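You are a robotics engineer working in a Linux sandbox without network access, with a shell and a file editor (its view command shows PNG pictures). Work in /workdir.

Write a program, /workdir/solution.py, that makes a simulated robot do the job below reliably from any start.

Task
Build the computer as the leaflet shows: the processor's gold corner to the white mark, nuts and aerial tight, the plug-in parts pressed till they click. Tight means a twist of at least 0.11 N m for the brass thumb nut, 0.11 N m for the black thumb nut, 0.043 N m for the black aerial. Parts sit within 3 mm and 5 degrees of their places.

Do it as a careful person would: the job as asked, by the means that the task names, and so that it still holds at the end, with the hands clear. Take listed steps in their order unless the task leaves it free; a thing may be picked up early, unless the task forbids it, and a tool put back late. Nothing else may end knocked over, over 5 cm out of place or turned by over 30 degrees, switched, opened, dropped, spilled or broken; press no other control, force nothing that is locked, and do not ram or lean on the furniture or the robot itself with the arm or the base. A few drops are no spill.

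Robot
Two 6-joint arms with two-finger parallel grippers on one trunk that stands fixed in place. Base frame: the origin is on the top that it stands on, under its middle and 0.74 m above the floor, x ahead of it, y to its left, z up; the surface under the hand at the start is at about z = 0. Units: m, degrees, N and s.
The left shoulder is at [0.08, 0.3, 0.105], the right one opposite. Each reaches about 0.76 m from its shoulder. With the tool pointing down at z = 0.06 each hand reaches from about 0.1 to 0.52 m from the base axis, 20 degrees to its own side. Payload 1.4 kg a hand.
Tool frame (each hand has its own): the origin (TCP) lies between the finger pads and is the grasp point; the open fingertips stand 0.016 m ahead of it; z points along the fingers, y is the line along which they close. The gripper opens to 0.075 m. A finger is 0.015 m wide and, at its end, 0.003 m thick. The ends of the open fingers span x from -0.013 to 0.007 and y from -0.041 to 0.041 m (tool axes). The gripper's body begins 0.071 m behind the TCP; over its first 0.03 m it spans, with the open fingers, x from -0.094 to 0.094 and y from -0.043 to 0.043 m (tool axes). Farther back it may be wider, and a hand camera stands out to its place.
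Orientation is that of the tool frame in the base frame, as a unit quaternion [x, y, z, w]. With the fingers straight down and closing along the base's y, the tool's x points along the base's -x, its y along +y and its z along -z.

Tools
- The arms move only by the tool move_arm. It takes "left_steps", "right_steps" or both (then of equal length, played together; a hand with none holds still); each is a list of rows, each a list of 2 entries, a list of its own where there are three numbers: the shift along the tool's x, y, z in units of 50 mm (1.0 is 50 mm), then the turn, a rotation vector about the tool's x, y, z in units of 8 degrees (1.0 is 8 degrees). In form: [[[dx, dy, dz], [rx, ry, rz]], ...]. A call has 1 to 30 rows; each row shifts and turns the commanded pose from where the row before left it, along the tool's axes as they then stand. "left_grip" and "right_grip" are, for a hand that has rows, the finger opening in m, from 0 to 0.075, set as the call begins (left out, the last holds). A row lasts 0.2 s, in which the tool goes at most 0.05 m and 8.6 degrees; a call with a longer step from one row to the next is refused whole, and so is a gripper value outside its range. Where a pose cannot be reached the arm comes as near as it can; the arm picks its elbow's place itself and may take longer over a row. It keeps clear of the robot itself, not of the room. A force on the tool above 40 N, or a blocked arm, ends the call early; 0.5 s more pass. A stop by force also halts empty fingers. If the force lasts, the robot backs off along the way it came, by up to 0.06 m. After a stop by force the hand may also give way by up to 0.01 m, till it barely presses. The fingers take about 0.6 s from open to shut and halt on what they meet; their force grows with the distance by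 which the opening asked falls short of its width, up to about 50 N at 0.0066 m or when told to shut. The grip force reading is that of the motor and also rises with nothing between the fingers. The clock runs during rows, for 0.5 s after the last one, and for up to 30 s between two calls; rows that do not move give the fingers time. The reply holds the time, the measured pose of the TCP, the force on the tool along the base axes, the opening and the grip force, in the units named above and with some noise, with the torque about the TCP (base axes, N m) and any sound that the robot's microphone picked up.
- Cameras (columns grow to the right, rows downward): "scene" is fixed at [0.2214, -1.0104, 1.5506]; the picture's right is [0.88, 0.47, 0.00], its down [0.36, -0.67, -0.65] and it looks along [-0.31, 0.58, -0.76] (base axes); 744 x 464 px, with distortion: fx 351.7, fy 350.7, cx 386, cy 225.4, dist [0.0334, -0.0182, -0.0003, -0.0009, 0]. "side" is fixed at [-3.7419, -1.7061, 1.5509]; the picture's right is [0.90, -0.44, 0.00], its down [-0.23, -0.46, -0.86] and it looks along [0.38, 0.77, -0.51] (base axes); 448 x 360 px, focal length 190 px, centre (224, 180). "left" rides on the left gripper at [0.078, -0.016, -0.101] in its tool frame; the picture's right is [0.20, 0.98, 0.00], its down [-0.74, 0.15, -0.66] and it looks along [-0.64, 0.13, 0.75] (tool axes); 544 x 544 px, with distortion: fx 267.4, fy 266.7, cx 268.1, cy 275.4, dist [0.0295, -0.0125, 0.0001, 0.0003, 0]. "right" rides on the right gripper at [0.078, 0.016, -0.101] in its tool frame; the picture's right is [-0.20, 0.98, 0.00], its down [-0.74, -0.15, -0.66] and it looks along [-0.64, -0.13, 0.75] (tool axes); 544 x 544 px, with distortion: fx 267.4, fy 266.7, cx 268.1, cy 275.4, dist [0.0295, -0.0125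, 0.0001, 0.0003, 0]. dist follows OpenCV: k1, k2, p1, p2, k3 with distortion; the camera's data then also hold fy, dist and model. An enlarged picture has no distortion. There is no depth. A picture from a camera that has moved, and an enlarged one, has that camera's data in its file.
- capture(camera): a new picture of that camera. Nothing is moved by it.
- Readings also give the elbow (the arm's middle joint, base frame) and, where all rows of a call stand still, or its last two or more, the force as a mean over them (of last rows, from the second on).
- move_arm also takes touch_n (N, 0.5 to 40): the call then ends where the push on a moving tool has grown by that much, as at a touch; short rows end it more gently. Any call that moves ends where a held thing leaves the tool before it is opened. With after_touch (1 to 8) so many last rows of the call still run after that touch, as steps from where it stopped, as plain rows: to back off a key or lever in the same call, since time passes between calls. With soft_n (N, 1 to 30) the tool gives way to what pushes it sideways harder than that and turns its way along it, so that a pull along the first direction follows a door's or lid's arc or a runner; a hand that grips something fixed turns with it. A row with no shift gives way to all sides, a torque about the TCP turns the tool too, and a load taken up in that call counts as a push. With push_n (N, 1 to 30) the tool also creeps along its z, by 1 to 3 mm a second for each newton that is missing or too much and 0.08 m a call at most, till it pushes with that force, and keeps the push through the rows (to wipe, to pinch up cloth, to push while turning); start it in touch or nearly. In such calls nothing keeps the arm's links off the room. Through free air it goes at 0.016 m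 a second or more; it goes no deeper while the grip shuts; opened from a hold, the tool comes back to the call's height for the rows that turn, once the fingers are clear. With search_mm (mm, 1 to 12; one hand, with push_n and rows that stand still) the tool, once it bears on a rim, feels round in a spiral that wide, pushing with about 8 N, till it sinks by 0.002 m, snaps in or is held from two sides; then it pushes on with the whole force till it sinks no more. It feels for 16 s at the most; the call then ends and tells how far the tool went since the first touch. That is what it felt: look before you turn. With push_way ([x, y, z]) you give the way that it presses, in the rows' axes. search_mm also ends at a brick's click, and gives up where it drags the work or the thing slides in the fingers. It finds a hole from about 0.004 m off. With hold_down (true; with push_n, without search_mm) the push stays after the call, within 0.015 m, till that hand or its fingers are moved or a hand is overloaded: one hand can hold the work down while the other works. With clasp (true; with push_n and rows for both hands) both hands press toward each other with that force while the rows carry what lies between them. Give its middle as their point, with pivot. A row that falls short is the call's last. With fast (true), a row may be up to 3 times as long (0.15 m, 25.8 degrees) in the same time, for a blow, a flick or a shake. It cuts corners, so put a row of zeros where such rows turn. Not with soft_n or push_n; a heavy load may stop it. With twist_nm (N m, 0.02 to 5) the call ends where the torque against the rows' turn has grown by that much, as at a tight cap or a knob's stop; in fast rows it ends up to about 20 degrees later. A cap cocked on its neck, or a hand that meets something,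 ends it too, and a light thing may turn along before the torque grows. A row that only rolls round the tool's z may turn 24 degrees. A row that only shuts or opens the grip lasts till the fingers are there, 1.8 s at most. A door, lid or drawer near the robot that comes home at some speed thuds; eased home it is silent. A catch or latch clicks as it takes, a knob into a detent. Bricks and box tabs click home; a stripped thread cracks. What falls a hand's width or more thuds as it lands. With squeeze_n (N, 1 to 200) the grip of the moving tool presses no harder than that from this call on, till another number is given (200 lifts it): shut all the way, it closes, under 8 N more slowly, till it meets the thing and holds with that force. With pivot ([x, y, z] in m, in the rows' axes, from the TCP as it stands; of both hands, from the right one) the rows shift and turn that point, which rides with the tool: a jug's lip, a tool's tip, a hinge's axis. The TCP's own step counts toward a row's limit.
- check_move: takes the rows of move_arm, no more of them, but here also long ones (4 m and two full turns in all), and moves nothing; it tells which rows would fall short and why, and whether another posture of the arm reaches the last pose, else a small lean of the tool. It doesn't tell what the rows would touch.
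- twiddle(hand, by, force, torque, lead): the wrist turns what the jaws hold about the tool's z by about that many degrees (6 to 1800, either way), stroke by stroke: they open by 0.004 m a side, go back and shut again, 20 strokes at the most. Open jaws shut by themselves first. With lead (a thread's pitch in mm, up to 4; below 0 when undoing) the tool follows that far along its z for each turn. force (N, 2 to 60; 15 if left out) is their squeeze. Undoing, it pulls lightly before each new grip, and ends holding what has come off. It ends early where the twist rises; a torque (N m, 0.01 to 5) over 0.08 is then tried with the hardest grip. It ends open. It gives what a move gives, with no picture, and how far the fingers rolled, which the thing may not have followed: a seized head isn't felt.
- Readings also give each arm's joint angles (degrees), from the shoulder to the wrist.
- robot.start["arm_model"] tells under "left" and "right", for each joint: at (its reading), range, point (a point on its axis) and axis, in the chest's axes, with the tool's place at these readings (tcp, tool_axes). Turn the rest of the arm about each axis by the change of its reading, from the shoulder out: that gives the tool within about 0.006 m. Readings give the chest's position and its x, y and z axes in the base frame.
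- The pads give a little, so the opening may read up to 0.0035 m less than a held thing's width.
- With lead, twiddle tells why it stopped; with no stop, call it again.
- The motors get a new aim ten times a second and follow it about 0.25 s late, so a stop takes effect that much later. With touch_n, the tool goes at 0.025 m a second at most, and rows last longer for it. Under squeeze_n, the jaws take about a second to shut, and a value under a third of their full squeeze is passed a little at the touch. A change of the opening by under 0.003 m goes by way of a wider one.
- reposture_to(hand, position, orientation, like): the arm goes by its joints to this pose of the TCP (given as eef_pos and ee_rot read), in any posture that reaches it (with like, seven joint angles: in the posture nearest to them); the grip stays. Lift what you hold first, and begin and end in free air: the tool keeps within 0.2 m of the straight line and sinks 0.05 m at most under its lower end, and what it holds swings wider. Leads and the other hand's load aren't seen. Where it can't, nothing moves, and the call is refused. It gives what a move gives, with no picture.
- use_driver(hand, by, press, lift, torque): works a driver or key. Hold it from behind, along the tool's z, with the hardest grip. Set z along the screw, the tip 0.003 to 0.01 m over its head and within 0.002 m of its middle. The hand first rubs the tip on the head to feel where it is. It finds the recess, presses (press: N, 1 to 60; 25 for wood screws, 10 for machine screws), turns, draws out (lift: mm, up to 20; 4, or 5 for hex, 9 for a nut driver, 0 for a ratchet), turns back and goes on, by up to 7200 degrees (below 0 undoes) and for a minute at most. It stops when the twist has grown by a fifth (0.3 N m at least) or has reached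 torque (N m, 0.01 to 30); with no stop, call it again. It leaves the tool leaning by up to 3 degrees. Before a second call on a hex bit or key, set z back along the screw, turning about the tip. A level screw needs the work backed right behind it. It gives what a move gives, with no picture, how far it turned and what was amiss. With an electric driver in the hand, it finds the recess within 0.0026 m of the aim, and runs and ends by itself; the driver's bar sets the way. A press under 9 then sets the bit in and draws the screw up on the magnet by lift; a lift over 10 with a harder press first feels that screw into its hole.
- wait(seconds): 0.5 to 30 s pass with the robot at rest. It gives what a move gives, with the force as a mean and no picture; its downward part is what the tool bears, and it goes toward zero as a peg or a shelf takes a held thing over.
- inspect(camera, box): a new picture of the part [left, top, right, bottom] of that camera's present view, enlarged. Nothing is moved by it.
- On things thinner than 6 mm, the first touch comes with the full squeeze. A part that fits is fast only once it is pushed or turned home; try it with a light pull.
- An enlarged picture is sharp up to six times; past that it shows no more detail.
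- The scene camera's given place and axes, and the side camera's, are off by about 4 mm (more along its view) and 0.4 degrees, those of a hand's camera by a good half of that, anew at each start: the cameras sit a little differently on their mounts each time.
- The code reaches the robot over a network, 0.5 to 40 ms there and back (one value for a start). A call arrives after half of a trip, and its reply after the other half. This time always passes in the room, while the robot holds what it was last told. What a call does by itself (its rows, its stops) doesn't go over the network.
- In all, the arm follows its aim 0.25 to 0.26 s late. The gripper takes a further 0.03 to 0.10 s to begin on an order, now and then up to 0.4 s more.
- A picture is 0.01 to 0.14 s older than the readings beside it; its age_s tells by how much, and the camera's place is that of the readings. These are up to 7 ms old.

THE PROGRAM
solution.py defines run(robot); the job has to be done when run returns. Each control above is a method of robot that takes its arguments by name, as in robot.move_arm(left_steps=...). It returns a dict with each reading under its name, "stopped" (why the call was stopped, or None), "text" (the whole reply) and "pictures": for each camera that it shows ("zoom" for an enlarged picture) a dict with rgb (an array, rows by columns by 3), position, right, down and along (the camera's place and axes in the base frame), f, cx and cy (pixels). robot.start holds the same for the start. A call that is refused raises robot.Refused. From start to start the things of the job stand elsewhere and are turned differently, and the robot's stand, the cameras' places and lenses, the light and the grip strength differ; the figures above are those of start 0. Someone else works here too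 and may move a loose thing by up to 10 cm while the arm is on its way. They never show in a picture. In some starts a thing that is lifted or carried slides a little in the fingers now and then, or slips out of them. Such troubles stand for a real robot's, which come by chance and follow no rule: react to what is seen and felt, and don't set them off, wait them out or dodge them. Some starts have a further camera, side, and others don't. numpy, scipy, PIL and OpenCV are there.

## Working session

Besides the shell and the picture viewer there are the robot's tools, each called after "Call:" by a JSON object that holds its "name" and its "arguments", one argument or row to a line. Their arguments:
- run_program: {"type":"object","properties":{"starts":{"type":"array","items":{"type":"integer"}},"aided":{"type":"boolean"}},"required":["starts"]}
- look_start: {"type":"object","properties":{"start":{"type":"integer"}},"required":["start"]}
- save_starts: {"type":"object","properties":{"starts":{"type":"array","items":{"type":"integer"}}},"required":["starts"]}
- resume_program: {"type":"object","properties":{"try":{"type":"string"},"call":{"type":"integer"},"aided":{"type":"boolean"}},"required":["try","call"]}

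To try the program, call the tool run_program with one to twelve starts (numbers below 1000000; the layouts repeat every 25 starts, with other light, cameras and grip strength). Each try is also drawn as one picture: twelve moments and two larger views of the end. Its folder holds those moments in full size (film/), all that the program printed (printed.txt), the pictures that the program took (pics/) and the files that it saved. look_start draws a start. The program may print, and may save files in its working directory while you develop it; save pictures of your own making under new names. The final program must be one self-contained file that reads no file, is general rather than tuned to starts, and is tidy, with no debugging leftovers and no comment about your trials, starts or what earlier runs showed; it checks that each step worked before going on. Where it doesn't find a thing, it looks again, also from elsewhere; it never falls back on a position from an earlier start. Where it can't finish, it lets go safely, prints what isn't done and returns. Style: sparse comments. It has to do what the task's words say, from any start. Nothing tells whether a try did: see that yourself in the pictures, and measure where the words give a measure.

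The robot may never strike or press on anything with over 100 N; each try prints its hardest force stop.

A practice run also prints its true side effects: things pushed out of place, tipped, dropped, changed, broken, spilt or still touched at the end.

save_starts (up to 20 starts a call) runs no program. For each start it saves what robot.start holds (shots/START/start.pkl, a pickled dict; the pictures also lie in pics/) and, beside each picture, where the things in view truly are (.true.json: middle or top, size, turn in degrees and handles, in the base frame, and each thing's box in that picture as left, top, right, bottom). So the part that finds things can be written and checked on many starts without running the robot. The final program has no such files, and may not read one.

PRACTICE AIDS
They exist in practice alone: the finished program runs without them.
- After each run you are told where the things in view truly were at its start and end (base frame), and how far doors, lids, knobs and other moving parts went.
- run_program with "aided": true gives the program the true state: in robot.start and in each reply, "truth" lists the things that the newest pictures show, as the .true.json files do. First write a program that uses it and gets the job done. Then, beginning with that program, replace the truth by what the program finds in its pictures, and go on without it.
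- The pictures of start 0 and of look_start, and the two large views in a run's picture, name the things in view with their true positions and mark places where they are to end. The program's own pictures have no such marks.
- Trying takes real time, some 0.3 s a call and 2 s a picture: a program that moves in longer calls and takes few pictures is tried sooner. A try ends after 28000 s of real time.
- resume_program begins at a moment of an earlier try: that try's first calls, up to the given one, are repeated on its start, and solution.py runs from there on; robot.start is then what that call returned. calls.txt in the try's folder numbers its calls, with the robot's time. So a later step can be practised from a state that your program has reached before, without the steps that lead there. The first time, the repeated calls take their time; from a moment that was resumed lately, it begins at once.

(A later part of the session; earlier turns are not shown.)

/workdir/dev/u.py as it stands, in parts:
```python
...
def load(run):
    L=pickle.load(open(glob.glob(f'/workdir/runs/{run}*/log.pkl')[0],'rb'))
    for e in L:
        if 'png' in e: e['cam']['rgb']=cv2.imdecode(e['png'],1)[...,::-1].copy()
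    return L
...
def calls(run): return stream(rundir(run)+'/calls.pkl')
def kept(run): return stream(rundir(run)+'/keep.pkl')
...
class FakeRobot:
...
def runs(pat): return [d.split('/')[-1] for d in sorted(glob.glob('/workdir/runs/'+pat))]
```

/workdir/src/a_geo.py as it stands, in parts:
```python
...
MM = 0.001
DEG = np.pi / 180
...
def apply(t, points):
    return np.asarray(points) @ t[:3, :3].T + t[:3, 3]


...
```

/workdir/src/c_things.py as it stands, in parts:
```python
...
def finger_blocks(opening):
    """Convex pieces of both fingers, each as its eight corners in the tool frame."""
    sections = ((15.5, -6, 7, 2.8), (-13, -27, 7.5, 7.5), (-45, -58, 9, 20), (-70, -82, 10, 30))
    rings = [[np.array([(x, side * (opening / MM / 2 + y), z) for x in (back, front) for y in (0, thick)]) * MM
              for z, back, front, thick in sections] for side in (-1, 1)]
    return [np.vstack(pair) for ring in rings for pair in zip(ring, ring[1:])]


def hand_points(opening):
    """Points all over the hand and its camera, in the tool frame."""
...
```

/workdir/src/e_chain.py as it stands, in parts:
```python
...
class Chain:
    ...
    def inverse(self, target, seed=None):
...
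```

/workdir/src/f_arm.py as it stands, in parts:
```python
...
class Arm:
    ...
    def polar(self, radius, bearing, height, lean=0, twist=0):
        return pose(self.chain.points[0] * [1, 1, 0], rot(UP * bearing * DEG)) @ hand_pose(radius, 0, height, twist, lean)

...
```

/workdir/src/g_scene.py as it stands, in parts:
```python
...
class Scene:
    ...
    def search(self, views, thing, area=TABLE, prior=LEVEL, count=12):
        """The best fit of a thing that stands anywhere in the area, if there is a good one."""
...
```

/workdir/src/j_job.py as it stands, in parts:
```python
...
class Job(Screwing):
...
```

```bash
cd /workdir && W=170 dev/lg 020_start3 "first mem" | grep -vE 'stroke|back' | awk '/press/{n++; if(n%3)next} {print}'; W=170 dev/lg 020_start7 "power" | sed '/===== main/q' | grep -vE 'press'
```

```text
[112] ===== first memory stick 157.1
[115] choose memory stick 3.38 (0 0 29 0 -8 0) [2.2, 15.1] (14 20 97 51 94 3)
[119] base 0.7 0.7 (-1.49 0.49 -0.09 -0.05 0.11 0.45)
[119] spot memory stick 0.82 0.54 (-0.22 0.29 0 0 -0.01 -0.22)
[126] shut 6.2 (0.54 -0.35 -0.34 -0.04 0.03 -0.26)
[132] base 0.75 0.75 (-0.57 1.21 1.63 -0.32 0.09 -0.16)
[132] held 0.54 (0.29 -0.2 2.3 0.19 -0.04 -0.16) 0.62 (0.62 0.37 -0.22 0.79 -0.67 -0.31)
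[136] base 0.74 0.74 (0.08 0.08 -0.07 0.02 -0.08 0.12)
[136] held 0.5 (-0.85 -0.14 -1.42 -0.21 0.02 -0.25) 0.52 (-0.91 -0.16 -1.27 -0.25 -0.29 -0.31)
[136] TRUE  (352 24 44) yaw -90.0 tilt 1 (26 62) 
[145]   press 4 (0.06 0.98 0.21) (-0.02 0.03 -0.02) (-0.1 -0.6 2.6)
[147] >> move_arm 198.3 None heard: snap
[148]   press 0 (0.62 0.6 0.08) (-0.01 -0.08 -0.01) (1.9 3.6 0.7)
[153] base 0.69 0.7 (-1.22 -0.86 -0.69 -0.17 -0.04 0.2)
[153] check memory stick 0.69 (1.39 -0.13 -0.22 -0.09 0.13 0.23)
[153] TRUE  (354 25 37) yaw -90.0 tilt 0 (20 54) 
[153] ===== second memory stick 204.9
[154] choose memory stick 5.46 (0 0 29 0 -16 0) [1.2, 8.4] (9 12 108 41 94 -2)
[159] base 0.68 0.68 (-0.7 0.65 0.34 0.1 -0.02 0.27)
[159] spot memory stick 0.83 0.57 (-0.73 0.08 0.01 0 -0.01 -0.27)
[166] shut 6.3 (0.22 -0.44 0.79 -0.09 0.15 0.01)
[172] base 0.66 0.66 (-0.45 1.87 1.73 -0.44 0.02 0.06)
[172] held 0.56 (0.54 -0.36 1.8 0.04 -0.03 -0.06) 0.56 (0.48 -0.39 1.97 0.04 -0.71 -0.16)
[176] base 0.69 0.69 (-0.3 -0.66 -0.15 0.03 -0.06 -0.01)
[176] held 0.57 (-0.01 0.01 0 0 0.01 -0.01) 0.61 (-2.04 -0.91 2.91 0.88 -2.83 -0.58)
[176] TRUE  (353 -2 46) yaw -90.0 tilt 1 (28 63) 
[186] >> move_arm 240.4 None heard: snap
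[192] base 0.6 0.59 (0.05 0.05 -0.27 0.05 0.06 0.1)
[192] check memory stick 0.72 (1.2 -0.07 0.12 -0.03 0.17 -0.12)
[192] TRUE  (355 0 37) yaw -90.0 tilt 0 (20 54) 
[192] ===== network card 246.4
[193] choose network card 1.82 (-4.05 0 50 7.85 -7.85 89.75) [7.9, 21.9] (-1 10 104 61 83 -102)
[198] base 0.75 0.75 (-1.65 0.25 0.08 -0.08 0.33 -0.13)
[198] spot network card 0.78 0.55 (0.33 0.19 0 0.03 0.08 0.16)
[205] shut 9.0 (-0.1 -0.34 -0.34 -0.15 0.02 0.09)
[211] base 0.64 0.64 (-0.83 -0.65 1.29 -0.12 -0.37 0.25)
[211] held 0.59 (-0.05 0.18 0.03 0.28 0.07 -0.09) 0.59 (0.14 0.18 -0.22 0.41 0.45 0.12)
[215] base 0.63 0.63 (0.02 -0.1 -0.05 -0.05 0.02 0.03)
[215] held 0.59 (0.05 0.02 -0.04 -0.04 0.01 -0.01) 0.61 (0.18 0.02 -0.19 0.07 0.39 0.18)
[215] TRUE  (268 62 62) yaw -90.0 tilt 1 (31 94) 
[224]   press 2.5 (-0.52 0.13 7.93) (-0.14 0.3 -0.07) (-3.5 -6.6 -1.4)
[227]   press 2.5 (-1.05 -0.34 7.84) (-0.14 0.3 -0.07) (-0.2 -2.2 0)
[230]   press 2.5 (0.21 -0.2 7.97) (-0.39 0.35 0.09) (-0.3 -1.4 1.3)
[233]   press 2.5 (-0.27 0.69 7.84) (-0.13 0.3 -0.07) (0.4 2.9 2.7)
[236]   press 2.5 (0.04 -2.41 7.98) (-0.63 0.62 -0.15) (-1.6 -3 -0.8)
[239]   press 2.5 (1.12 0.84 8.49) (-0.73 0.66 0.18) (0.7 1.5 2.1)
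[242]   press 2.5 (-0.12 1.79 8.17) (-0.21 0.38 -0.07) (1.1 2.5 3.4)
[243] MISSED (0, 0)
[248] base 0.64 0.64 (-0.4 0.71 -0.09 0.15 -0.07 -0.12)
[248] held 0.59 (0.03 0.01 -0.27 -0.17 -0.04 0.09) 0.58 (0.18 -0.02 -0.32 -0.18 0.36 0.27)
[248] TRUE  (267 63 65) yaw -89.0 tilt 0 (34 97) 
[258]   press 2.5 (-0.12 0.98 7.84) (0.22 -0.02 -0.24) (0.8 2.4 4.8)
[261]   press 2.5 (-0.42 -0.48 7.82) (0.15 -0.13 0.24) (0.4 -1 2.6)
[264]   press 2.5 (0.7 1.37 7.84) (0.06 -0.05 0.08) (0.6 0.7 2.4)
[267]   press 2.5 (-1.48 0.08 7.81) (0.56 -0.01 -0.08) (0.5 3.5 3.6)
[270]   press 2.5 (0.97 -1.67 7.77) (0.23 0.14 -0.07) (-2.2 -2.5 0.8)
[273]   press 2.5 (0.84 2.16 7.44) (0.8 -0.11 0.17) (2.4 2.1 4)
[276]   press 2.5 (-1.24 0.66 7.3) (1.23 -0.15 -0.07) (0 2.6 3.6)
[276] MISSED (0, 0)
[281] base 0.65 0.65 (0.38 -0.47 -0.01 -0.04 0.02 0.08)
[281] held 0.55 (0.03 0.02 -0.06 -0.07 0.01 -0.02) 0.56 (0.15 -0.03 0 -0.11 0.45 0.16)
[281] TRUE  (268 63 65) yaw -89.0 tilt 1 (34 97) 
[292]   press 2.5 (0.01 0.14 7.82) (-0.03 0.2 -0.17) (-0.1 0.9 2.6)
[295]   press 2.5 (0.69 -1.21 7.81) (-0.11 0.12 -0.17) (-2.6 -3.5 0.2)
[298]   press 2.5 (0.91 1.25 7.94) (-0.11 0.27 0.07) (1.5 3.8 5)
[301]   press 2.5 (-1.03 -1.55 7.7) (-0.18 0.51 0.17) (-2.6 -3.1 1.2)
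[304]   press 2.5 (0.73 -0.4 7.84) (-0.46 0.58 0.09) (-1 -3.8 1.4)
[307]   press 2.5 (0.34 2.55 7.98) (-0.04 0.53 -0.15) (0.4 1.8 3.4)
[309] MISSED (np.float64(1.2), np.float64(0.0))
[314] base 0.66 0.66 (0.1 -0.09 -0.1 -0.03 0.03 -0.1)
[314] held 0.54 (-0.01 -0.02 -0.06 0.02 -0.02 0.02) 0.56 (0.14 -0.05 -0.03 -0.03 0.42 0.2)
[314] TRUE  (268 63 67) yaw -89.0 tilt 0 (35 98) 
[322]   press 2.5 (-0.25 1.25 7.91) (-0.2 0.14 -0.13) (0.3 0.5 1.8)
[325]   press 2.5 (-0.24 0.06 7.35) (0.16 -0.01 -0.13) (0.3 2.9 3.6)
[328]   press 2.5 (0.69 0.72 7.73) (0.22 0.05 0.12) (1.6 3 3.4)
[331]   press 2.5 (0.1 1 7.38) (0.48 -0.16 -0.06) (1.4 3.6 3.7)
[334]   press 2.5 (-0.09 -1.94 7.38) (0.15 0.15 -0.04) (-2.5 -2.4 0.5)
[337]   press 2.5 (1.35 0.82 7.88) (0.06 0.21 0.12) (1.6 2.8 2.8)
[340]   press 2.5 (-0.31 1.89 7.41) (0.9 -0.24 0.03) (0.6 3.7 4.2)
[341] MISSED (np.float64(0.37082039324993693), np.float64(1.141267819554184))
[346] base 0.64 0.64 (-0.33 0.05 0.14 0.06 -0.03 0)
[346] held 0.56 (-0.04 0.01 0.03 -0.01 -0.01 -0.04) 0.59 (0.11 -0.03 0.14 -0.1 0.51 0.15)
[346] TRUE  (267 62 64) yaw -90.0 tilt 1 (32 95) 
[356]   press 2.5 (-0.27 0.48 7.7) (-0.08 -0.04 0.22) (-0.2 0.8 1.5)
[359]   press 2.5 (-0.21 -1.37 7.64) (-0.15 0.06 0.06) (-1 -3.3 0)
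[362]   press 2.5 (0.72 1.15 7.73) (-0.18 0.05 0.14) (0.2 0.2 2.4)
[365]   press 2.5 (-1.32 -0.56 7.66) (-0.08 0.17 -0.25) (-1.1 -1.4 -0.4)
[368]   press 2.5 (-0.22 -1.55 8.05) (-0.51 0.39 -0.17) (-1.5 -5.2 -0.7)
[371]   press 2.5 (0.88 1.92 7.81) (-0.43 0.29 -0.01) (0.6 2 3.2)
[374]   press 2.5 (-0.87 0.66 7.79) (-0.07 0.31 0.16) (1.2 2.9 3.3)
[374] MISSED (np.float64(-0.9708203932499367), np.float64(0.7053423027509679))
[379] base 0.64 0.64 (-0.13 0.39 0.26 -0.16 0.05 -0.07)
[379] held 0.56 (0.05 0.01 -0.03 -0.03 0.02 0.01) 0.58 (0.15 -0.05 0.12 -0.1 0.54 0.19)
[379] TRUE  (267 64 66) yaw -89.0 tilt 1 (35 97) 
[390] >> move_arm 438.3 None heard: snap
[391]   press 0 (0.65 -0.03 -0.73) (-0.43 0.44 -0.07) (0.5 -0.1 -1.4)
[396] base 0.7 0.7 (1.38 0.13 -0.62 0.16 -0.09 -0.08)
[396] check network card 0.48 (0.06 -1.31 -0.93 0.17 -0.19 0.1)
[396] TRUE  (268 62 51) yaw -90.0 tilt 0 (20 82) 
[396] ===== boot stick 444.6
[397] choose boot stick 2.91 (0 0 42 0 -36 0) [15.7, 22.9] (-2 -19 139 21 88 -11)
[402] base 0.71 0.71 (-0.93 1.02 -0.3 0.29 0.01 -0.14)
[402] spot boot stick 0.72 0.58 (0.23 -0.48 0.03 0.01 0 0.09)
[409] shut 17.1 (0.14 -0.09 0.53 0.11 0.38 0.06)
[415] base 0.79 0.79 (0.7 0.59 1.47 -0.35 0.1 0.02)
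[415] held 0.71 (-0.95 -0.71 1.99 0.07 0 -0.45) 0.76 (-1.29 -0.53 2.39 0.5 0.43 -0.38)
[419] base 0.74 0.74 (0.41 0.57 -0.6 -0.04 0 -0.16)
[419] held 0.66 (-0.11 0.06 0.13 0 -0.02 -0.04) 0.78 (-2.67 -0.23 2.97 -0.15 5.39 0.25)
[419] TRUE  (422 86 82) yaw -89.0 tilt 1 (56 108) 
[429]   press 2.5 (-0.01 0.62 9.12) (0.27 0.12 0.03) (1.7 2.3 4.3)
[432]   press 2.5 (0.39 -0.47 8.92) (0.12 0.12 0.11) (-2.3 -3.7 1.6)
[435]   press 2.5 (0.21 1.41 8.76) (0.42 -0.13 -0.03) (1.9 4.4 4)
[438]   press 2.5 (-0.87 -1.6 8.84) (0.09 0.12 -0.15) (-1.4 -3 0.7)
[441]   press 2.5 (1.12 -0.32 8.76) (-0.22 0.21 -0.01) (1.5 2.2 4.9)
[444]   press 2.5 (0.61 1.76 8.87) (0.45 -0.13 -0.14) (2 4 4.7)
[446] MISSED (0, 0)
[451] base 0.74 0.74 (-1.18 -1.32 0.66 0.06 0.06 0.18)
[451] held 0.64 (0.32 0.32 -0.43 -0.02 0.04 0.04) 0.73 (-0.7 0.15 0.76 0.1 1.69 0.32)
[451] TRUE  (425 82 79) yaw -89.0 tilt 1 (53 105) 
[461]   press 4 (-0.12 -0.44 6.02) (-0.43 0.59 0.11) (0.8 1 4.8)
[464]   press 10 (-2.2 0.29 1.49) (-0.41 1.1 0.33) (0.6 0 9.5)
[465] >> move_arm 518.8 None heard: snap
[471] base 0.73 0.73 (0.08 -0.09 -0.1 0.17 -0.04 0.08)
[471] check boot stick 0.69 (-4.2 0.9 1.94 -0.18 0.27 -1.06)
[471] TRUE  (423 85 69) yaw -89.0 tilt 0 (43 96) 
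[471] DOUBT
[471] ===== aerial 528.2
[471] arcs [(84, 4), (94, -6), (104, -16), (114, -16)]
[472] choose aerial 2.03 (0 0 72 4.97 -37.78 14.44) [30.0] (-18 -16 130 32 69 -38)
[476] base 0.67 0.67 (-0.37 1.51 -0.22 0.51 0.22 -0.17)
[476] spot aerial 0.95 0.9 (0.72 -0.46 0 0.02 0.01 0)
[484] shut 8.3 (0.41 -0.4 0.58 -0.18 0.24 0.36)
[491] base 0.78 0.78 (0.3 -0.09 1.25 -0.16 0.02 0.19)
[491] held 0.79 (-0.27 0.07 -0.35 0.01 -0.01 -0.06) 0.81 (0.01 0.13 -0.75 0.06 -0.26 -0.04)
[495] base 0.76 0.76 (0.07 -0.55 -0.12 -0.05 0 -0.09)
[495] held 0.8 (0.03 0 -0.08 -0.01 0 0.04) 0.79 (0.3 0.06 -0.47 0.02 -0.24 0.03)
[495] TRUE  (421 52 109) yaw -41.0 tilt 1 (59 160) 
[507]   press 2.5 (0.19 -0.14 2.32) (-0.45 0.23 -0.33) (-1.2 -1.9 0.6)
[508] TRUE  (423 53 101) yaw -41.0 tilt 0 (51 151) 
[512] TRUE 80 (423 53 101) yaw -120.0 tilt 0 (51 151) 
[516] TRUE 200 (422 52 101) yaw 120.0 tilt 0 (51 151) 
[520] TRUE 320 (422 52 100) yaw -1.0 tilt 0 (50 150) 
[528] TRUE 680 (421 52 99) yaw 0.0 tilt 0 (49 149) 
[533] tighten (0.04 0.03) (0.02 0.04 0.07) 8.5
[540] TRUE 1023 (422 52 98) yaw 5.0 tilt 0 (48 148) 
[549] tighten (0.01 0) (0.04 0.11 0.09 0.05 0.07 0.14 0.15) 8.3
[554] base 0.75 0.75 (-0.16 0.04 -0.69 0.2 0 0.02)
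[554] check aerial 0.81 (0.25 0.51 0.2 -0.02 0.05 0)
[554] TRUE  (423 53 98) yaw -23.0 tilt 0 (48 148) 
[557] ===== end 651.5
[72] ===== power supply 80.6
[73] choose power supply 1.25 (0 0 34 0 -8 0) [22.1, 16.6] (24 -14 135 59 80 -68)
[76] spot power supply 0.94 0.76 (-0.32 -0.25 -1.62 0.03 0.42 -0.12)
[83] shut 54.8 (0.14 0.23 1.72 -0.22 0.09 -0.02)
[89] base 0.76 0.76 (-0.75 -1.56 0.82 0.49 0.04 0.38)
[89] held 0.73 (-0.3 0 0.5 0.09 -0.19 -0.21) 0.74 (-0.31 -0.01 0.55 0.4 -0.35 -0.25)
[93] base 0.8 0.79 (-0.14 -0.11 0.01 -0.03 -0.14 -0.11)
[93] held 0.74 (0 -0.01 -0.05 -0.01 -0.06 0) 0.75 (0.02 -0.01 -0.01 0.19 -0.21 -0.03)
[93] TRUE  (391 -98 48) yaw -90.0 tilt 1 (25 71) 
[115] base 0.75 0.75 (0.05 0.57 -0.3 -0.12 0.18 -0.08)
[115] check power supply 0.77 (-0.04 0.14 -0.02 -0.35 0.28 0.02)
[115] TRUE  (391 -98 32) yaw -90.0 tilt 0 (9 54) 
[115] ===== first disk 159.0
[116] choose disk 1.47 (0 0 70 0 -20 0) [17.1, 30.0] (-5 21 89 54 80 -17)
[121] base 0.84 0.84 (0.43 0.4 1.14 0.13 -0.03 0.07)
[121] spot disk 0.77 0.71 (-0.28 0.28 0.11 -0.06 0.01 -0.21)
[130] shut 69.3 (-0.44 0.52 -0.45 0.08 0.13 0.15)
[136] base 0.68 0.68 (-0.52 -0.89 0.59 -0.06 0.3 0.25)
[136] held 0.74 (-0.29 -0.01 1.14 -0.02 0.17 0.47) 0.88 (-1.16 0.03 2.08 0.04 1.73 0.45)
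[140] base 0.67 0.66 (-0.14 -0.2 0.02 0.03 -0.01 0.14)
[140] held 0.73 (0 -0.01 -0.01 0 0.02 -0.04) 0.87 (-0.9 0.04 0.99 0.06 1.57 -0.03)
[140] TRUE  (308 -98 88) yaw -90.0 tilt 1 (38 139) 
[154] >> move_arm 197.9 None heard: snap
[160] base 0.67 0.67 (-0.19 0.1 -0.39 0.01 -0.05 -0.06)
[160] check disk 0.9 (-0.85 0.1 0.22 -0.09 0.2 0.18)
[160] TRUE  (308 -98 59) yaw -90.0 tilt 0 (9 109) 
[160] ===== second disk 203.7
[161] choose disk 1.65 (0 0 70 0 -20 0) [30.0, 13.0] (-3 30 76 58 82 -15)
[166] base 0.91 0.91 (-0.01 -0.01 2.24 -0.05 0.35 0.08)
[166] spot disk 0.8 0.75 (0.02 0.22 0.09 -0.06 0.04 -0.19)
[175] shut 69.3 (0.48 -0.33 -0.54 -0.18 0.43 -0.03)
[181] base 0.74 0.74 (-0.72 -0.48 0.51 0 0.15 0.34)
[181] held 0.71 (-0.47 -0.03 0.84 -0.04 0.22 0.3) 0.81 (-1.22 0.01 1.79 0.06 1.46 0.3)
[185] base 0.73 0.73 (0.4 0.12 -0.25 -0.04 0.02 -0.05)
[185] held 0.71 (-0.01 0.01 0.09 0.02 0.01 -0.01) 0.8 (-0.86 0.07 1.11 0.12 1.3 0)
[185] TRUE  (270 -97 88) yaw -90.0 tilt 1 (38 138) 
[199] >> move_arm 243.8 None heard: snap
[205] base 0.72 0.72 (-0.32 0.11 0.04 -0.02 -0.08 -0.06)
[205] check disk 0.86 (-0.82 0.12 0.05 -0.06 0.19 -0.02)
[205] TRUE  (270 -98 59) yaw -90.0 tilt 0 (9 109) 
[205] ===== main board 249.7
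```

```bash
cd /workdir && ./py <<'E'
for run,side,a,b in (('020_start38','left',85,92),('020_start33','right',321,328),('020_start6','right',585,592)):
    print(run)
    for n,name,kw,o in calls(run)[a:b]:
        if name=='check_move': continue
        rows=kw.get(side+'_steps',[])
        print(n,name,len(rows),'max row',round(max([np.linalg.norm(r[0])*50 for r in rows]+[0])),{k:v for k,v in kw.items() if 'steps' not in k and k not in('like','position','orientation')},o.get('t'),np.array(o.get(side+'_eef_pos',0))*1000,o.get(side+'_opening'),o.get(side+'_finger_force'),o.get(side+'_contact_force'),[l for l in o['text'].split('\n') if 'heard' in l])
E
```

```text
020_start38
85 move_arm 5 max row 0 {'squeeze_n': 200, 'left_grip': 0.0} 125.4 [496.  261.   45.2] 0.0237 52.9 [2.1, -0.5, 0.5] []
86 move_arm 5 max row 4 {} 126.9 [497.1 261.9  53.2] 0.0237 52.9 [2.3, -0.3, -4.1] []
87 move_arm 5 max row 3 {} 128.5 [495.9 261.6  63.9] 0.0237 53.0 [-0.1, -0.2, -4.4] []
89 move_arm 17 max row 27 {} 130.9 [462.9 149.9 121.4] 0.0 40.6 [3.1, -1.9, 1.3] []
90 reposture_to 0 max row 0 {'hand': 'left'} 131.6 [462.8 149.5 121.3] 0.0 40.4 [0.4, -0.4, 1.3] []
91 move_arm 1 max row 0 {} 132.3 [462.8 149.5 121.3] 0.0 41.0 [1.2, -0.7, 0.1] []
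020_start33
321 move_arm 5 max row 0 {'squeeze_n': 200, 'right_grip': 0.0} 367.7 [ 124.2 -140.6   43.4] 0.0549 54.7 [-0.1, 0.2, 0.3] []
322 move_arm 5 max row 3 {} 369.2 [ 123.7 -141.7   47.4] 0.0549 54.2 [0.5, -0.7, -5.1] []
323 move_arm 5 max row 4 {} 370.8 [ 123.7 -141.6   63. ] 0.0549 53.8 [-0.6, 1.5, -6.2] []
325 move_arm 28 max row 22 {} 372.8 [ 162.5 -130.4  124.9] 0.0 39.4 [1.8, 3.8, 1.7] []
326 reposture_to 0 max row 0 {'hand': 'right'} 373.6 [ 162.  -130.4  124.5] 0.0 39.7 [-0.1, -1.0, -0.6] []
327 move_arm 1 max row 1 {} 374.3 [ 162.2 -130.6  124.5] 0.0 39.7 [-1.2, -1.8, -1.2] []
020_start6
585 move_arm 5 max row 0 {'squeeze_n': 200, 'right_grip': 0.0} 784.0 [ 152.8 -236.3   41.8] 0.0548 57.9 [1.3, 1.1, 1.7] []
586 move_arm 3 max row 5 {} 785.1 [ 150.2 -238.5   46.2] 0.0548 57.7 [-1.2, -0.8, -5.2] []
587 move_arm 5 max row 4 {} 786.7 [ 151.8 -236.7   63.3] 0.0548 58.4 [0.4, 0.1, -5.2] []
589 move_arm 27 max row 21 {} 791.5 [ 252.7 -384.   125.2] 0.0 38.9 [2.0, -0.9, -0.1] []
590 reposture_to 0 max row 0 {'hand': 'right'} 792.3 [ 252.9 -383.9  125.2] 0.0 39.5 [-0.3, -0.6, -0.1] []
591 move_arm 1 max row 0 {} 793.0 [ 252.8 -383.9  125.2] 0.0 39.1 [-0.8, 0.0, -0.1] []
```

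```bash
cd /workdir && ./py <<'E'
import re,collections
D=[];why=collections.Counter()
job=Job(FakeRobot(0)); arm=job.right
for run in runs('021*'):
    for k in kept(run):
        if k['tag']!='self': continue
        part,text=k['out'][-1]
        m=re.search(r'row (\d+): ([^;]*);',text)
        why[m and m.group(2)]+=1
        P=lambda r:arm.polar(r,k['bearing'],k['z'],k['lean'],k['twist'])
        if not m: D.append((0,part[-1],k,P(part[-1])))
        elif 'meet' in m.group(2) and int(m.group(1))>1:
            sh=float(re.search(r'short by ([\d.]+) m',text).group(1))*1000
            r=part[int(m.group(1))-1]; D.append((1,r,dict(k,sh=sh,why=m.group(2)),P(r+sh)))
print(why,len(D), collections.Counter(d[2].get('sh') for d in D))
pickle.dump(D,open('/workdir/tmp/self.pkl','wb'))
H=hand_points(.075)
for d in [d for d in D if d[0]][:60]:
    k=d[2]; p=apply(d[3],H)/MM; r=np.hypot(p[:,0]-60,p[:,1]+300); i=r.argmin(); j=arm.chain.inverse(d[3])
    print(np.round([k['bearing'],k['z'],k['lean'],k['twist'],d[1]+k['sh']]),'minr',r.min().round(),'at z',p[i,2].round(),(H[i]/MM).round(),'pole',np.hypot(p[:,0],p[:,1]).min().round(),(j/DEG).round())
E
```

```text
Counter({"the arm would meet the robot's body": 736, None: 134, 'joint 4 at its end (1 is at the shoulder)': 8, 'joint 6 at its end (1 is at the shoulder)': 1}) 860 Counter({4.0: 344, 3.0: 203, 5.0: 159, None: 134, 7.0: 9, 6.0: 5, 8.0: 2, 9.0: 1, 12.0: 1, 11.0: 1, 19.0: 1})
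[ -23.   43.  -10. -101.  134.] minr 64.0 at z 116.0 [-21. -68. -70.] pole 338.0 [-54. -27. 145.  66.  81.  70.]
[-15.  86.  13.  -0. 151.] minr 24.0 at z 194.0 [ 100.    0. -125.] pole 292.0 [-15. -30. 133.  65.  90.   0.]
[-10.  22. -35.  37.  96.] minr 62.0 at z 165.0 [100.  30. -97.] pole 287.0 [ 12.  11. 133.  70.  99. -13.]
[-53.  14. -10. -89. 151.] minr 84.0 at z 93.0 [ 10. -68. -70.] pole 385.0 [-79. -16. 145.  56.  81.  63.]
[ 22.  26. -47. -71.  81.] minr 40.0 at z 26.0 [  7. -40.  16.] pole 285.0 [-27.  16. 139.  71.  74.  16.]
[ 36.  26.  14.  53. 129.] minr 61.0 at z 100.0 [ 10.  68. -70.] pole 189.0 [ 36. -35. 148.  58.  79. -52.]
[ 41.  14.  22. -99. 140.] minr 71.0 at z 106.0 [-51. -68. -70.] pole 121.0 [ 51. -23. 146.  65. 111. 111.]
[-45.  14. -19.  -1. 125.] minr 64.0 at z 146.0 [100.   0. -97.] pole 348.0 [-46.   3. 133.  63.  90.   0.]
[-53.  11. -28.  99. 121.] minr 53.0 at z 85.0 [ 10.  68. -70.] pole 315.0 [ -4.  -9. 149.  58. 111. -46.]
[  54.   30.  -10. -108.  141.] minr 67.0 at z 101.0 [-36. -68. -70.] pole 154.0 [ 24. -27. 148.  62.  80.  77.]
[ 60.  14. -28.  55. 141.] minr 96.0 at z 154.0 [100.  30. -97.] pole 72.0 [ 86.   9. 131.  64. 104. -27.]
[-10.  54. -44.  22.  79.] minr 64.0 at z 53.0 [ 7. 38. 16.] pole 292.0 [  4.  14. 129.  81.  95.  -5.]
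[-16.  14.  26.  62. 133.] minr 54.0 at z 80.0 [ 10.  68. -70.] pole 310.0 [-32. -36. 152.  57.  65. -76.]
[-20.  14. -16. -81. 121.] minr 60.0 at z 92.0 [ 10. -68. -70.] pole 312.0 [-54. -15. 146.  59.  78.  47.]
[ -9. 107. -13. 112. 116.] minr 41.0 at z 178.0 [-21.  68. -70.] pole 242.0 [ 32. -35. 134.  85. 102. -70.]
[ 26.  14. -22. -11. 104.] minr 49.0 at z 149.0 [100. -22. -97.] pole 242.0 [ 20.   2. 136.  64.  88.   5.]
[ 15.  75. -16. -96. 119.] minr 51.0 at z 153.0 [ 10. -68. -70.] pole 248.0 [-24. -26. 139.  76.  77.  55.]
[-25.  68. -44. -41.  85.] minr 56.0 at z 68.0 [  7. -40.  16.] pole 353.0 [-52.  10. 129.  84.  80.  11.]
[ 35.  14.  16.  31. 173.] minr 60.0 at z 114.0 [ 100.   30. -125.] pole 203.0 [ 34. -24. 147.  44.  82. -31.]
[ 16.  20.  -6.  61. 113.] minr 62.0 at z 99.0 [ 10.  68. -70.] pole 206.0 [ 37. -21. 146.  61.  94. -40.]
[ 70.  64. -48. -20. 101.] minr 84.0 at z 64.0 [  7. -38.  16.] pole 138.0 [ 57.  20. 121.  86.  84.   5.]
[ 46.  14. -25. 108. 179.] minr 103.0 at z 76.0 [-21.  68. -70.] pole 111.0 [ 82.  -9. 146.  51. 113. -69.]
[-62.  36.  40.  -6. 211.] minr 48.0 at z 74.0 [ 100.  -22. -125.] pole 349.0 [-58. -43. 157.  27.  96.   8.]
[ 13.  14. -36.  26.  94.] minr 66.0 at z 158.0 [100.  30. -97.] pole 245.0 [ 28.  14. 133.  69.  96.  -9.]
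[-14.  30.  31. -81. 133.] minr 64.0 at z 108.0 [-21. -68. -70.] pole 248.0 [  8. -27. 145.  69. 120. 105.]
[ 23.  14. -50.  14.  68.] minr 59.0 at z 15.0 [ 7. 38. 16.] pole 224.0 [ 33.  26. 131.  73.  93.  -3.]
[ 64.  17.   4.  73. 156.] minr 87.0 at z 94.0 [ 10.  68. -70.] pole 120.0 [ 74. -21. 144.  55.  86. -62.]
[ 66.  30.  21.  34. 163.] minr 62.0 at z 104.0 [ 100.   30. -111.] pole 126.0 [ 61. -33. 148.  49.  77. -37.]
[-10.  16.   4. -91. 132.] minr 65.0 at z 94.0 [ -5. -68. -70.] pole 277.0 [-23. -29. 149.  60.  94.  78.]
[ 25.  52. -38.  42.  89.] minr 59.0 at z 50.0 [ 7. 40. 16.] pole 180.0 [ 51.   7. 131.  78. 100. -13.]
[ 27.  62.  32.  69. 139.] minr 62.0 at z 123.0 [ 10.  68. -70.] pole 245.0 [  3. -32. 141.  73.  58. -93.]
[ 33.  28. -48. 102. 161.] minr 92.0 at z 87.0 [ 10.  68. -70.] pole 124.0 [ 84.  13. 140.  62. 126. -40.]
[-48.  14. -47.  31.  78.] minr 57.0 at z 14.0 [ 7. 40. 16.] pole 337.0 [-28.  23. 132.  72.  97.  -7.]
[-14.  64. -12.  26. 108.] minr 27.0 at z 187.0 [100.  30. -97.] pole 303.0 [ -3. -15. 133.  73.  93. -15.]
[ -41.   14.   -9. -104.  164.] minr 92.0 at z 88.0 [-21. -68. -70.] pole 382.0 [-67. -19. 147.  54.  81.  79.]
[-41.  76. -48. -20.  68.] minr 56.0 at z 76.0 [  7. -38.  16.] pole 346.0 [-54.  13. 128.  87.  86.   4.]
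[ 21.  14.   5.  35. 152.] minr 58.0 at z 137.0 [ 100.   30. -125.] pole 238.0 [ 26. -19. 143.  51.  87. -29.]
[ 12.  14. -22. -56.  77.] minr 34.0 at z 174.0 [ 100.  -30. -125.] pole 253.0 [-21. -10. 146.  64.  82.  22.]
[-40.  14.  24.  64. 133.] minr 55.0 at z 81.0 [ 10.  68. -70.] pole 350.0 [-52. -35. 152.  57.  67. -75.]
[ 26.  14. -47. -24.  59.] minr 46.0 at z 14.0 [  7. -38.  16.] pole 255.0 [  9.  21. 136.  70.  85.   4.]
[-15. 126.   2. -41.  91.] minr 31.0 at z 229.0 [ 72. -30. -97.] pole 249.0 [-27. -34. 126.  86.  91.  29.]
[-60.  14.  12.  31. 169.] minr 60.0 at z 124.0 [ 100.   30. -125.] pole 362.0 [-59. -21. 144.  46.  84. -29.]
[ 60.  54.  12.  32. 150.] minr 49.0 at z 163.0 [ 100.   30. -125.] pole 126.0 [ 62. -29. 139.  59.  84. -30.]
[-35.  93.  22. -92. 113.] minr 46.0 at z 179.0 [-36. -68. -70.] pole 315.0 [-22. -34. 133.  87. 112. 105.]
[ 45.  41.  19. -32. 115.] minr 31.0 at z 116.0 [ 72. -30. -97.] pole 186.0 [ 50. -46. 149.  61. 101.  35.]
[ 33.  26.  37.  80. 133.] minr 64.0 at z 109.0 [-36.  68. -70.] pole 257.0 [   3.  -22.  146.   71.   55. -115.]
[-54.  14.  11. -32. 140.] minr 43.0 at z 126.0 [  95.  -30. -125.] pole 309.0 [-56. -29. 149.  50.  96.  29.]
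[ 26.  24. -23. -23.  81.] minr 24.0 at z 160.0 [100. -30. -97.] pole 248.0 [ 12.  -4. 140.  67.  86.   9.]
[-29.  14.  34.  59. 153.] minr 69.0 at z 73.0 [ 10.  68. -70.] pole 353.0 [-52. -31. 152.  54.  56. -80.]
[-17.  64. -31.  88. 117.] minr 61.0 at z 136.0 [ 10.  68. -70.] pole 253.0 [ 29.  -9. 138.  75. 110. -37.]
[  11.   14.  -26. -114.  132.] minr 53.0 at z 75.0 [-21. -68. -70.] pole 282.0 [-40. -18. 154.  57.  67.  60.]
[ 32.  57.   3.  87. 126.] minr 59.0 at z 135.0 [ -5.  68. -70.] pole 199.0 [ 48. -32. 141.  70.  87. -72.]
[-56.  14. -50.   4.  84.] minr 80.0 at z 14.0 [ 7. 38. 16.] pole 362.0 [-54.  28. 127.  75.  91.  -1.]
[ 52.  24.  -4.  22. 153.] minr 56.0 at z 135.0 [100.  30. -97.] pole 138.0 [ 58.  -9. 136.  57.  91. -16.]
[ 70.  56. -14. -74. 142.] minr 85.0 at z 134.0 [ 10. -68. -70.] pole 138.0 [ 44. -14. 135.  69.  80.  47.]
[ 39.  14.  20. -65. 137.] minr 61.0 at z 84.0 [ 10. -68. -70.] pole 137.0 [ 47. -33. 150.  56. 109.  71.]
[ 24.  14.   3. -16. 140.] minr 30.0 at z 142.0 [ 100.  -30. -125.] pole 242.0 [ 21. -19. 144.  52.  91.  12.]
[-45.  14.  22.  19. 203.] minr 61.0 at z 99.0 [ 100.   30. -125.] pole 365.0 [-48. -23. 147.  35.  82. -20.]
[-17.  14. -37. -58.  96.] minr 58.0 at z 12.0 [  7. -40.  16.] pole 342.0 [-52.  11. 137.  67.  76.  19.]
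[ 13.  13. -32.  61. 101.] minr 61.0 at z 155.0 [100.  30. -97.] pole 197.0 [ 47.   5. 139.  64. 103. -23.]
```

```bash
cd /workdir && ./py <<'E'
from scipy.optimize import least_squares
D=[d for d in pickle.load(open('/workdir/tmp/self.pkl','rb')) if d[0] and d[2]['sh']<6]
T=np.array([d[3] for d in D])
def fill(corners, counts):
    weights = [np.c_[1 - part, part] for part in map(lambda n: np.linspace(0, 1, n), counts)]
    return np.einsum("ai,bj,ck,ijkd->abcd", *weights, corners.reshape(2, 2, 2, 3)).reshape(-1, 3)
F=np.vstack([fill(b,(4,4,2)) for b in finger_blocks(.075)])/MM
def box(xs,ys,zs,c=(4,5,3)): return fill(np.array([(x,y,z) for x in xs for y in ys for z in zs],float),c)
P0=dict(R=40,H=135,bx=30,by=90,bh=70,pole=52,m=20,cx0=72,cx1=100,cy0=-10,cy1=35,cz0=-97,cz1=-125,gx0=-45,gx1=12,gy=45,gz0=-71,gz1=-100,R2=45,H2=60,px=0)
def sd(o): return np.linalg.norm(o.clip(0),axis=-1)+o.max(-1).clip(None,0)
def parts(p):
    H=np.vstack([F,box((p['cx0'],p['cx1']),(p['cy0'],p['cy1']),(p['cz0'],p['cz1'])),box((p['gx0'],p['gx1']),(-p['gy'],p['gy']),(p['gz0'],p['gz1'])),box((-90,-45),(-30,30),(-71,-130))])
    W=np.einsum('nij,kj->nki',T[:,:3,:3],H)+T[:,None,:3,3]/MM; x,y,z=W[...,0]-60,W[...,1]+300,W[...,2]
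    return H,np.stack([sd(np.stack([np.hypot(x,y)-p['R'],z-p['H']],-1)),sd(np.stack([x-p['bx'],np.abs(y)-p['by'],z-p['bh']],-1)),np.hypot(W[...,0]-p['px'],W[...,1])-p['pole'],sd(np.stack([np.hypot(x,y)-p['R2'],z-p['H2']],-1))],-1)-p['m']
x0=np.array(list(P0.values()),float)
f=lambda x:np.r_[parts(dict(zip(P0,x)))[1].min((1,2)),(x-x0)*.1]
r=least_squares(f,x0,loss='soft_l1',f_scale=2,max_nfev=30,diff_step=1e-3,x_scale=10); p=dict(zip(P0,r.x.round(1))); print({k:float(v) for k,v in p.items()})
H,S=parts(p); e=S.min((1,2)); print(np.percentile(e,[1,5,25,50,75,95,99]))
for i in np.argsort(-np.abs(e))[:25]:
    k=D[i][2]; a,b=np.unravel_index(S[i].argmin(),S[i].shape); print(e[i].round(),np.round([k['bearing'],k['z'],k['lean'],k['twist'],D[i][1]]),H[a].round(),b,(apply(T[i],H[a]*MM)/MM-[60,-300,0]).round())
E
```

```text
{'R': 70.1, 'H': 156.1, 'bx': 46.9, 'by': 112.2, 'bh': 75.8, 'pole': 67.3, 'm': -10.4, 'cx0': 59.1, 'cx1': 97.7, 'cy0': 15.0, 'cy1': 27.3, 'cz0': -75.5, 'cz1': -131.8, 'gx0': -45.0, 'gx1': 16.0, 'gy': 23.8, 'gz0': -73.7, 'gz1': -117.1, 'R2': 45.0, 'H2': 60.0, 'px': -11.2}
[-18.4   -11.407  -2.971   0.081   2.942   7.626  13.483]
-29.0 [ 17.  14. -48. -66.  66.] [  7. -40.  16.] 0 [31.  2. 14.]
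-29.0 [ 28.  14. -49. -69.  68.] [  7. -40.  16.] 0 [30. 10. 14.]
26.0 [ 48.  14. -46.  90. 190.] [ 10.  68. -70.] 1 [ 48. 128.  75.]
-26.0 [  9.  14. -40. -65.  70.] [  7. -40.  16.] 0 [34. -2. 13.]
-23.0 [ 27.  14. -21. -49.  62.] [  7. -40.  16.] 0 [36. -4.  9.]
23.0 [-19.  66. -26.  12.  90.] [ 59.  18. -76.] 0 [ 75. -11. 167.]
21.0 [ 50.  14. -39. 102. 196.] [-18.  64. -62.] 1 [ 47. 123.  57.]
-20.0 [ 51.  16. -21. -46.  64.] [  7. -40.  16.] 0 [38. 13. 11.]
-20.0 [ 22.  26. -47. -71.  76.] [  7. -40.  16.] 0 [38. 11. 26.]
19.0 [-27. 105.  -6.  16.  86.] [ 7. 38. 16.] 0 [79. -2. 98.]
-19.0 [ 22.  30. -26. -51.  70.] [  7. -40.  16.] 0 [41. -3. 27.]
-18.0 [ 12.  14. -22. -56.  74.] [  7. -40.  16.] 0 [41. -6. 10.]
-18.0 [ 36.  16. -19. -40.  62.] [  7. -40.  16.] 0 [42. -1. 11.]
-18.0 [ 52.  14. -49. -29.  64.] [ 7. 38. 16.] 1 [18. 84. 14.]
-18.0 [-57.  14.  25.  53. 128.] [ 98.  21. -76.] 1 [-50. -81.  48.]
-17.0 [ 14.  14.  28. -35. 117.] [ 85.  15. -76.] 1 [18. 84. 48.]
-17.0 [-56.  14. -50.   4.  80.] [  7. -38.  16.] 1 [ 11. -85.  14.]
-17.0 [ 52.  14.  25. -14. 180.] [ 98.  15. -76.] 1 [ 6. 80. 48.]
17.0 [-15.  60. -22.   1.  94.] [ 59.  15. -76.] 0 [ 75.  -6. 160.]
-17.0 [ 76.  17.  28.  -7. 198.] [ 98.  15. -76.] 1 [-10.  85.  45.]
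17.0 [  9.  56. -26.   2.  90.] [ 72.  15. -76.] 0 [ 62.  24. 162.]
-16.0 [ 36.  49. -46. -37.  64.] [  7. -40.  16.] 0 [44. -0. 49.]
-15.0 [ -2.  14.  37.  -2. 195.] [  98.   15. -132.] 0 [39. 21. 66.]
-15.0 [  4.  39. -43. -57.  78.] [  7. -40.  16.] 0 [ 44. -10.  38.]
-14.0 [ 22.  14.  24. -26. 128.] [ 98.  15. -76.] 1 [ 1. 72. 51.]
```

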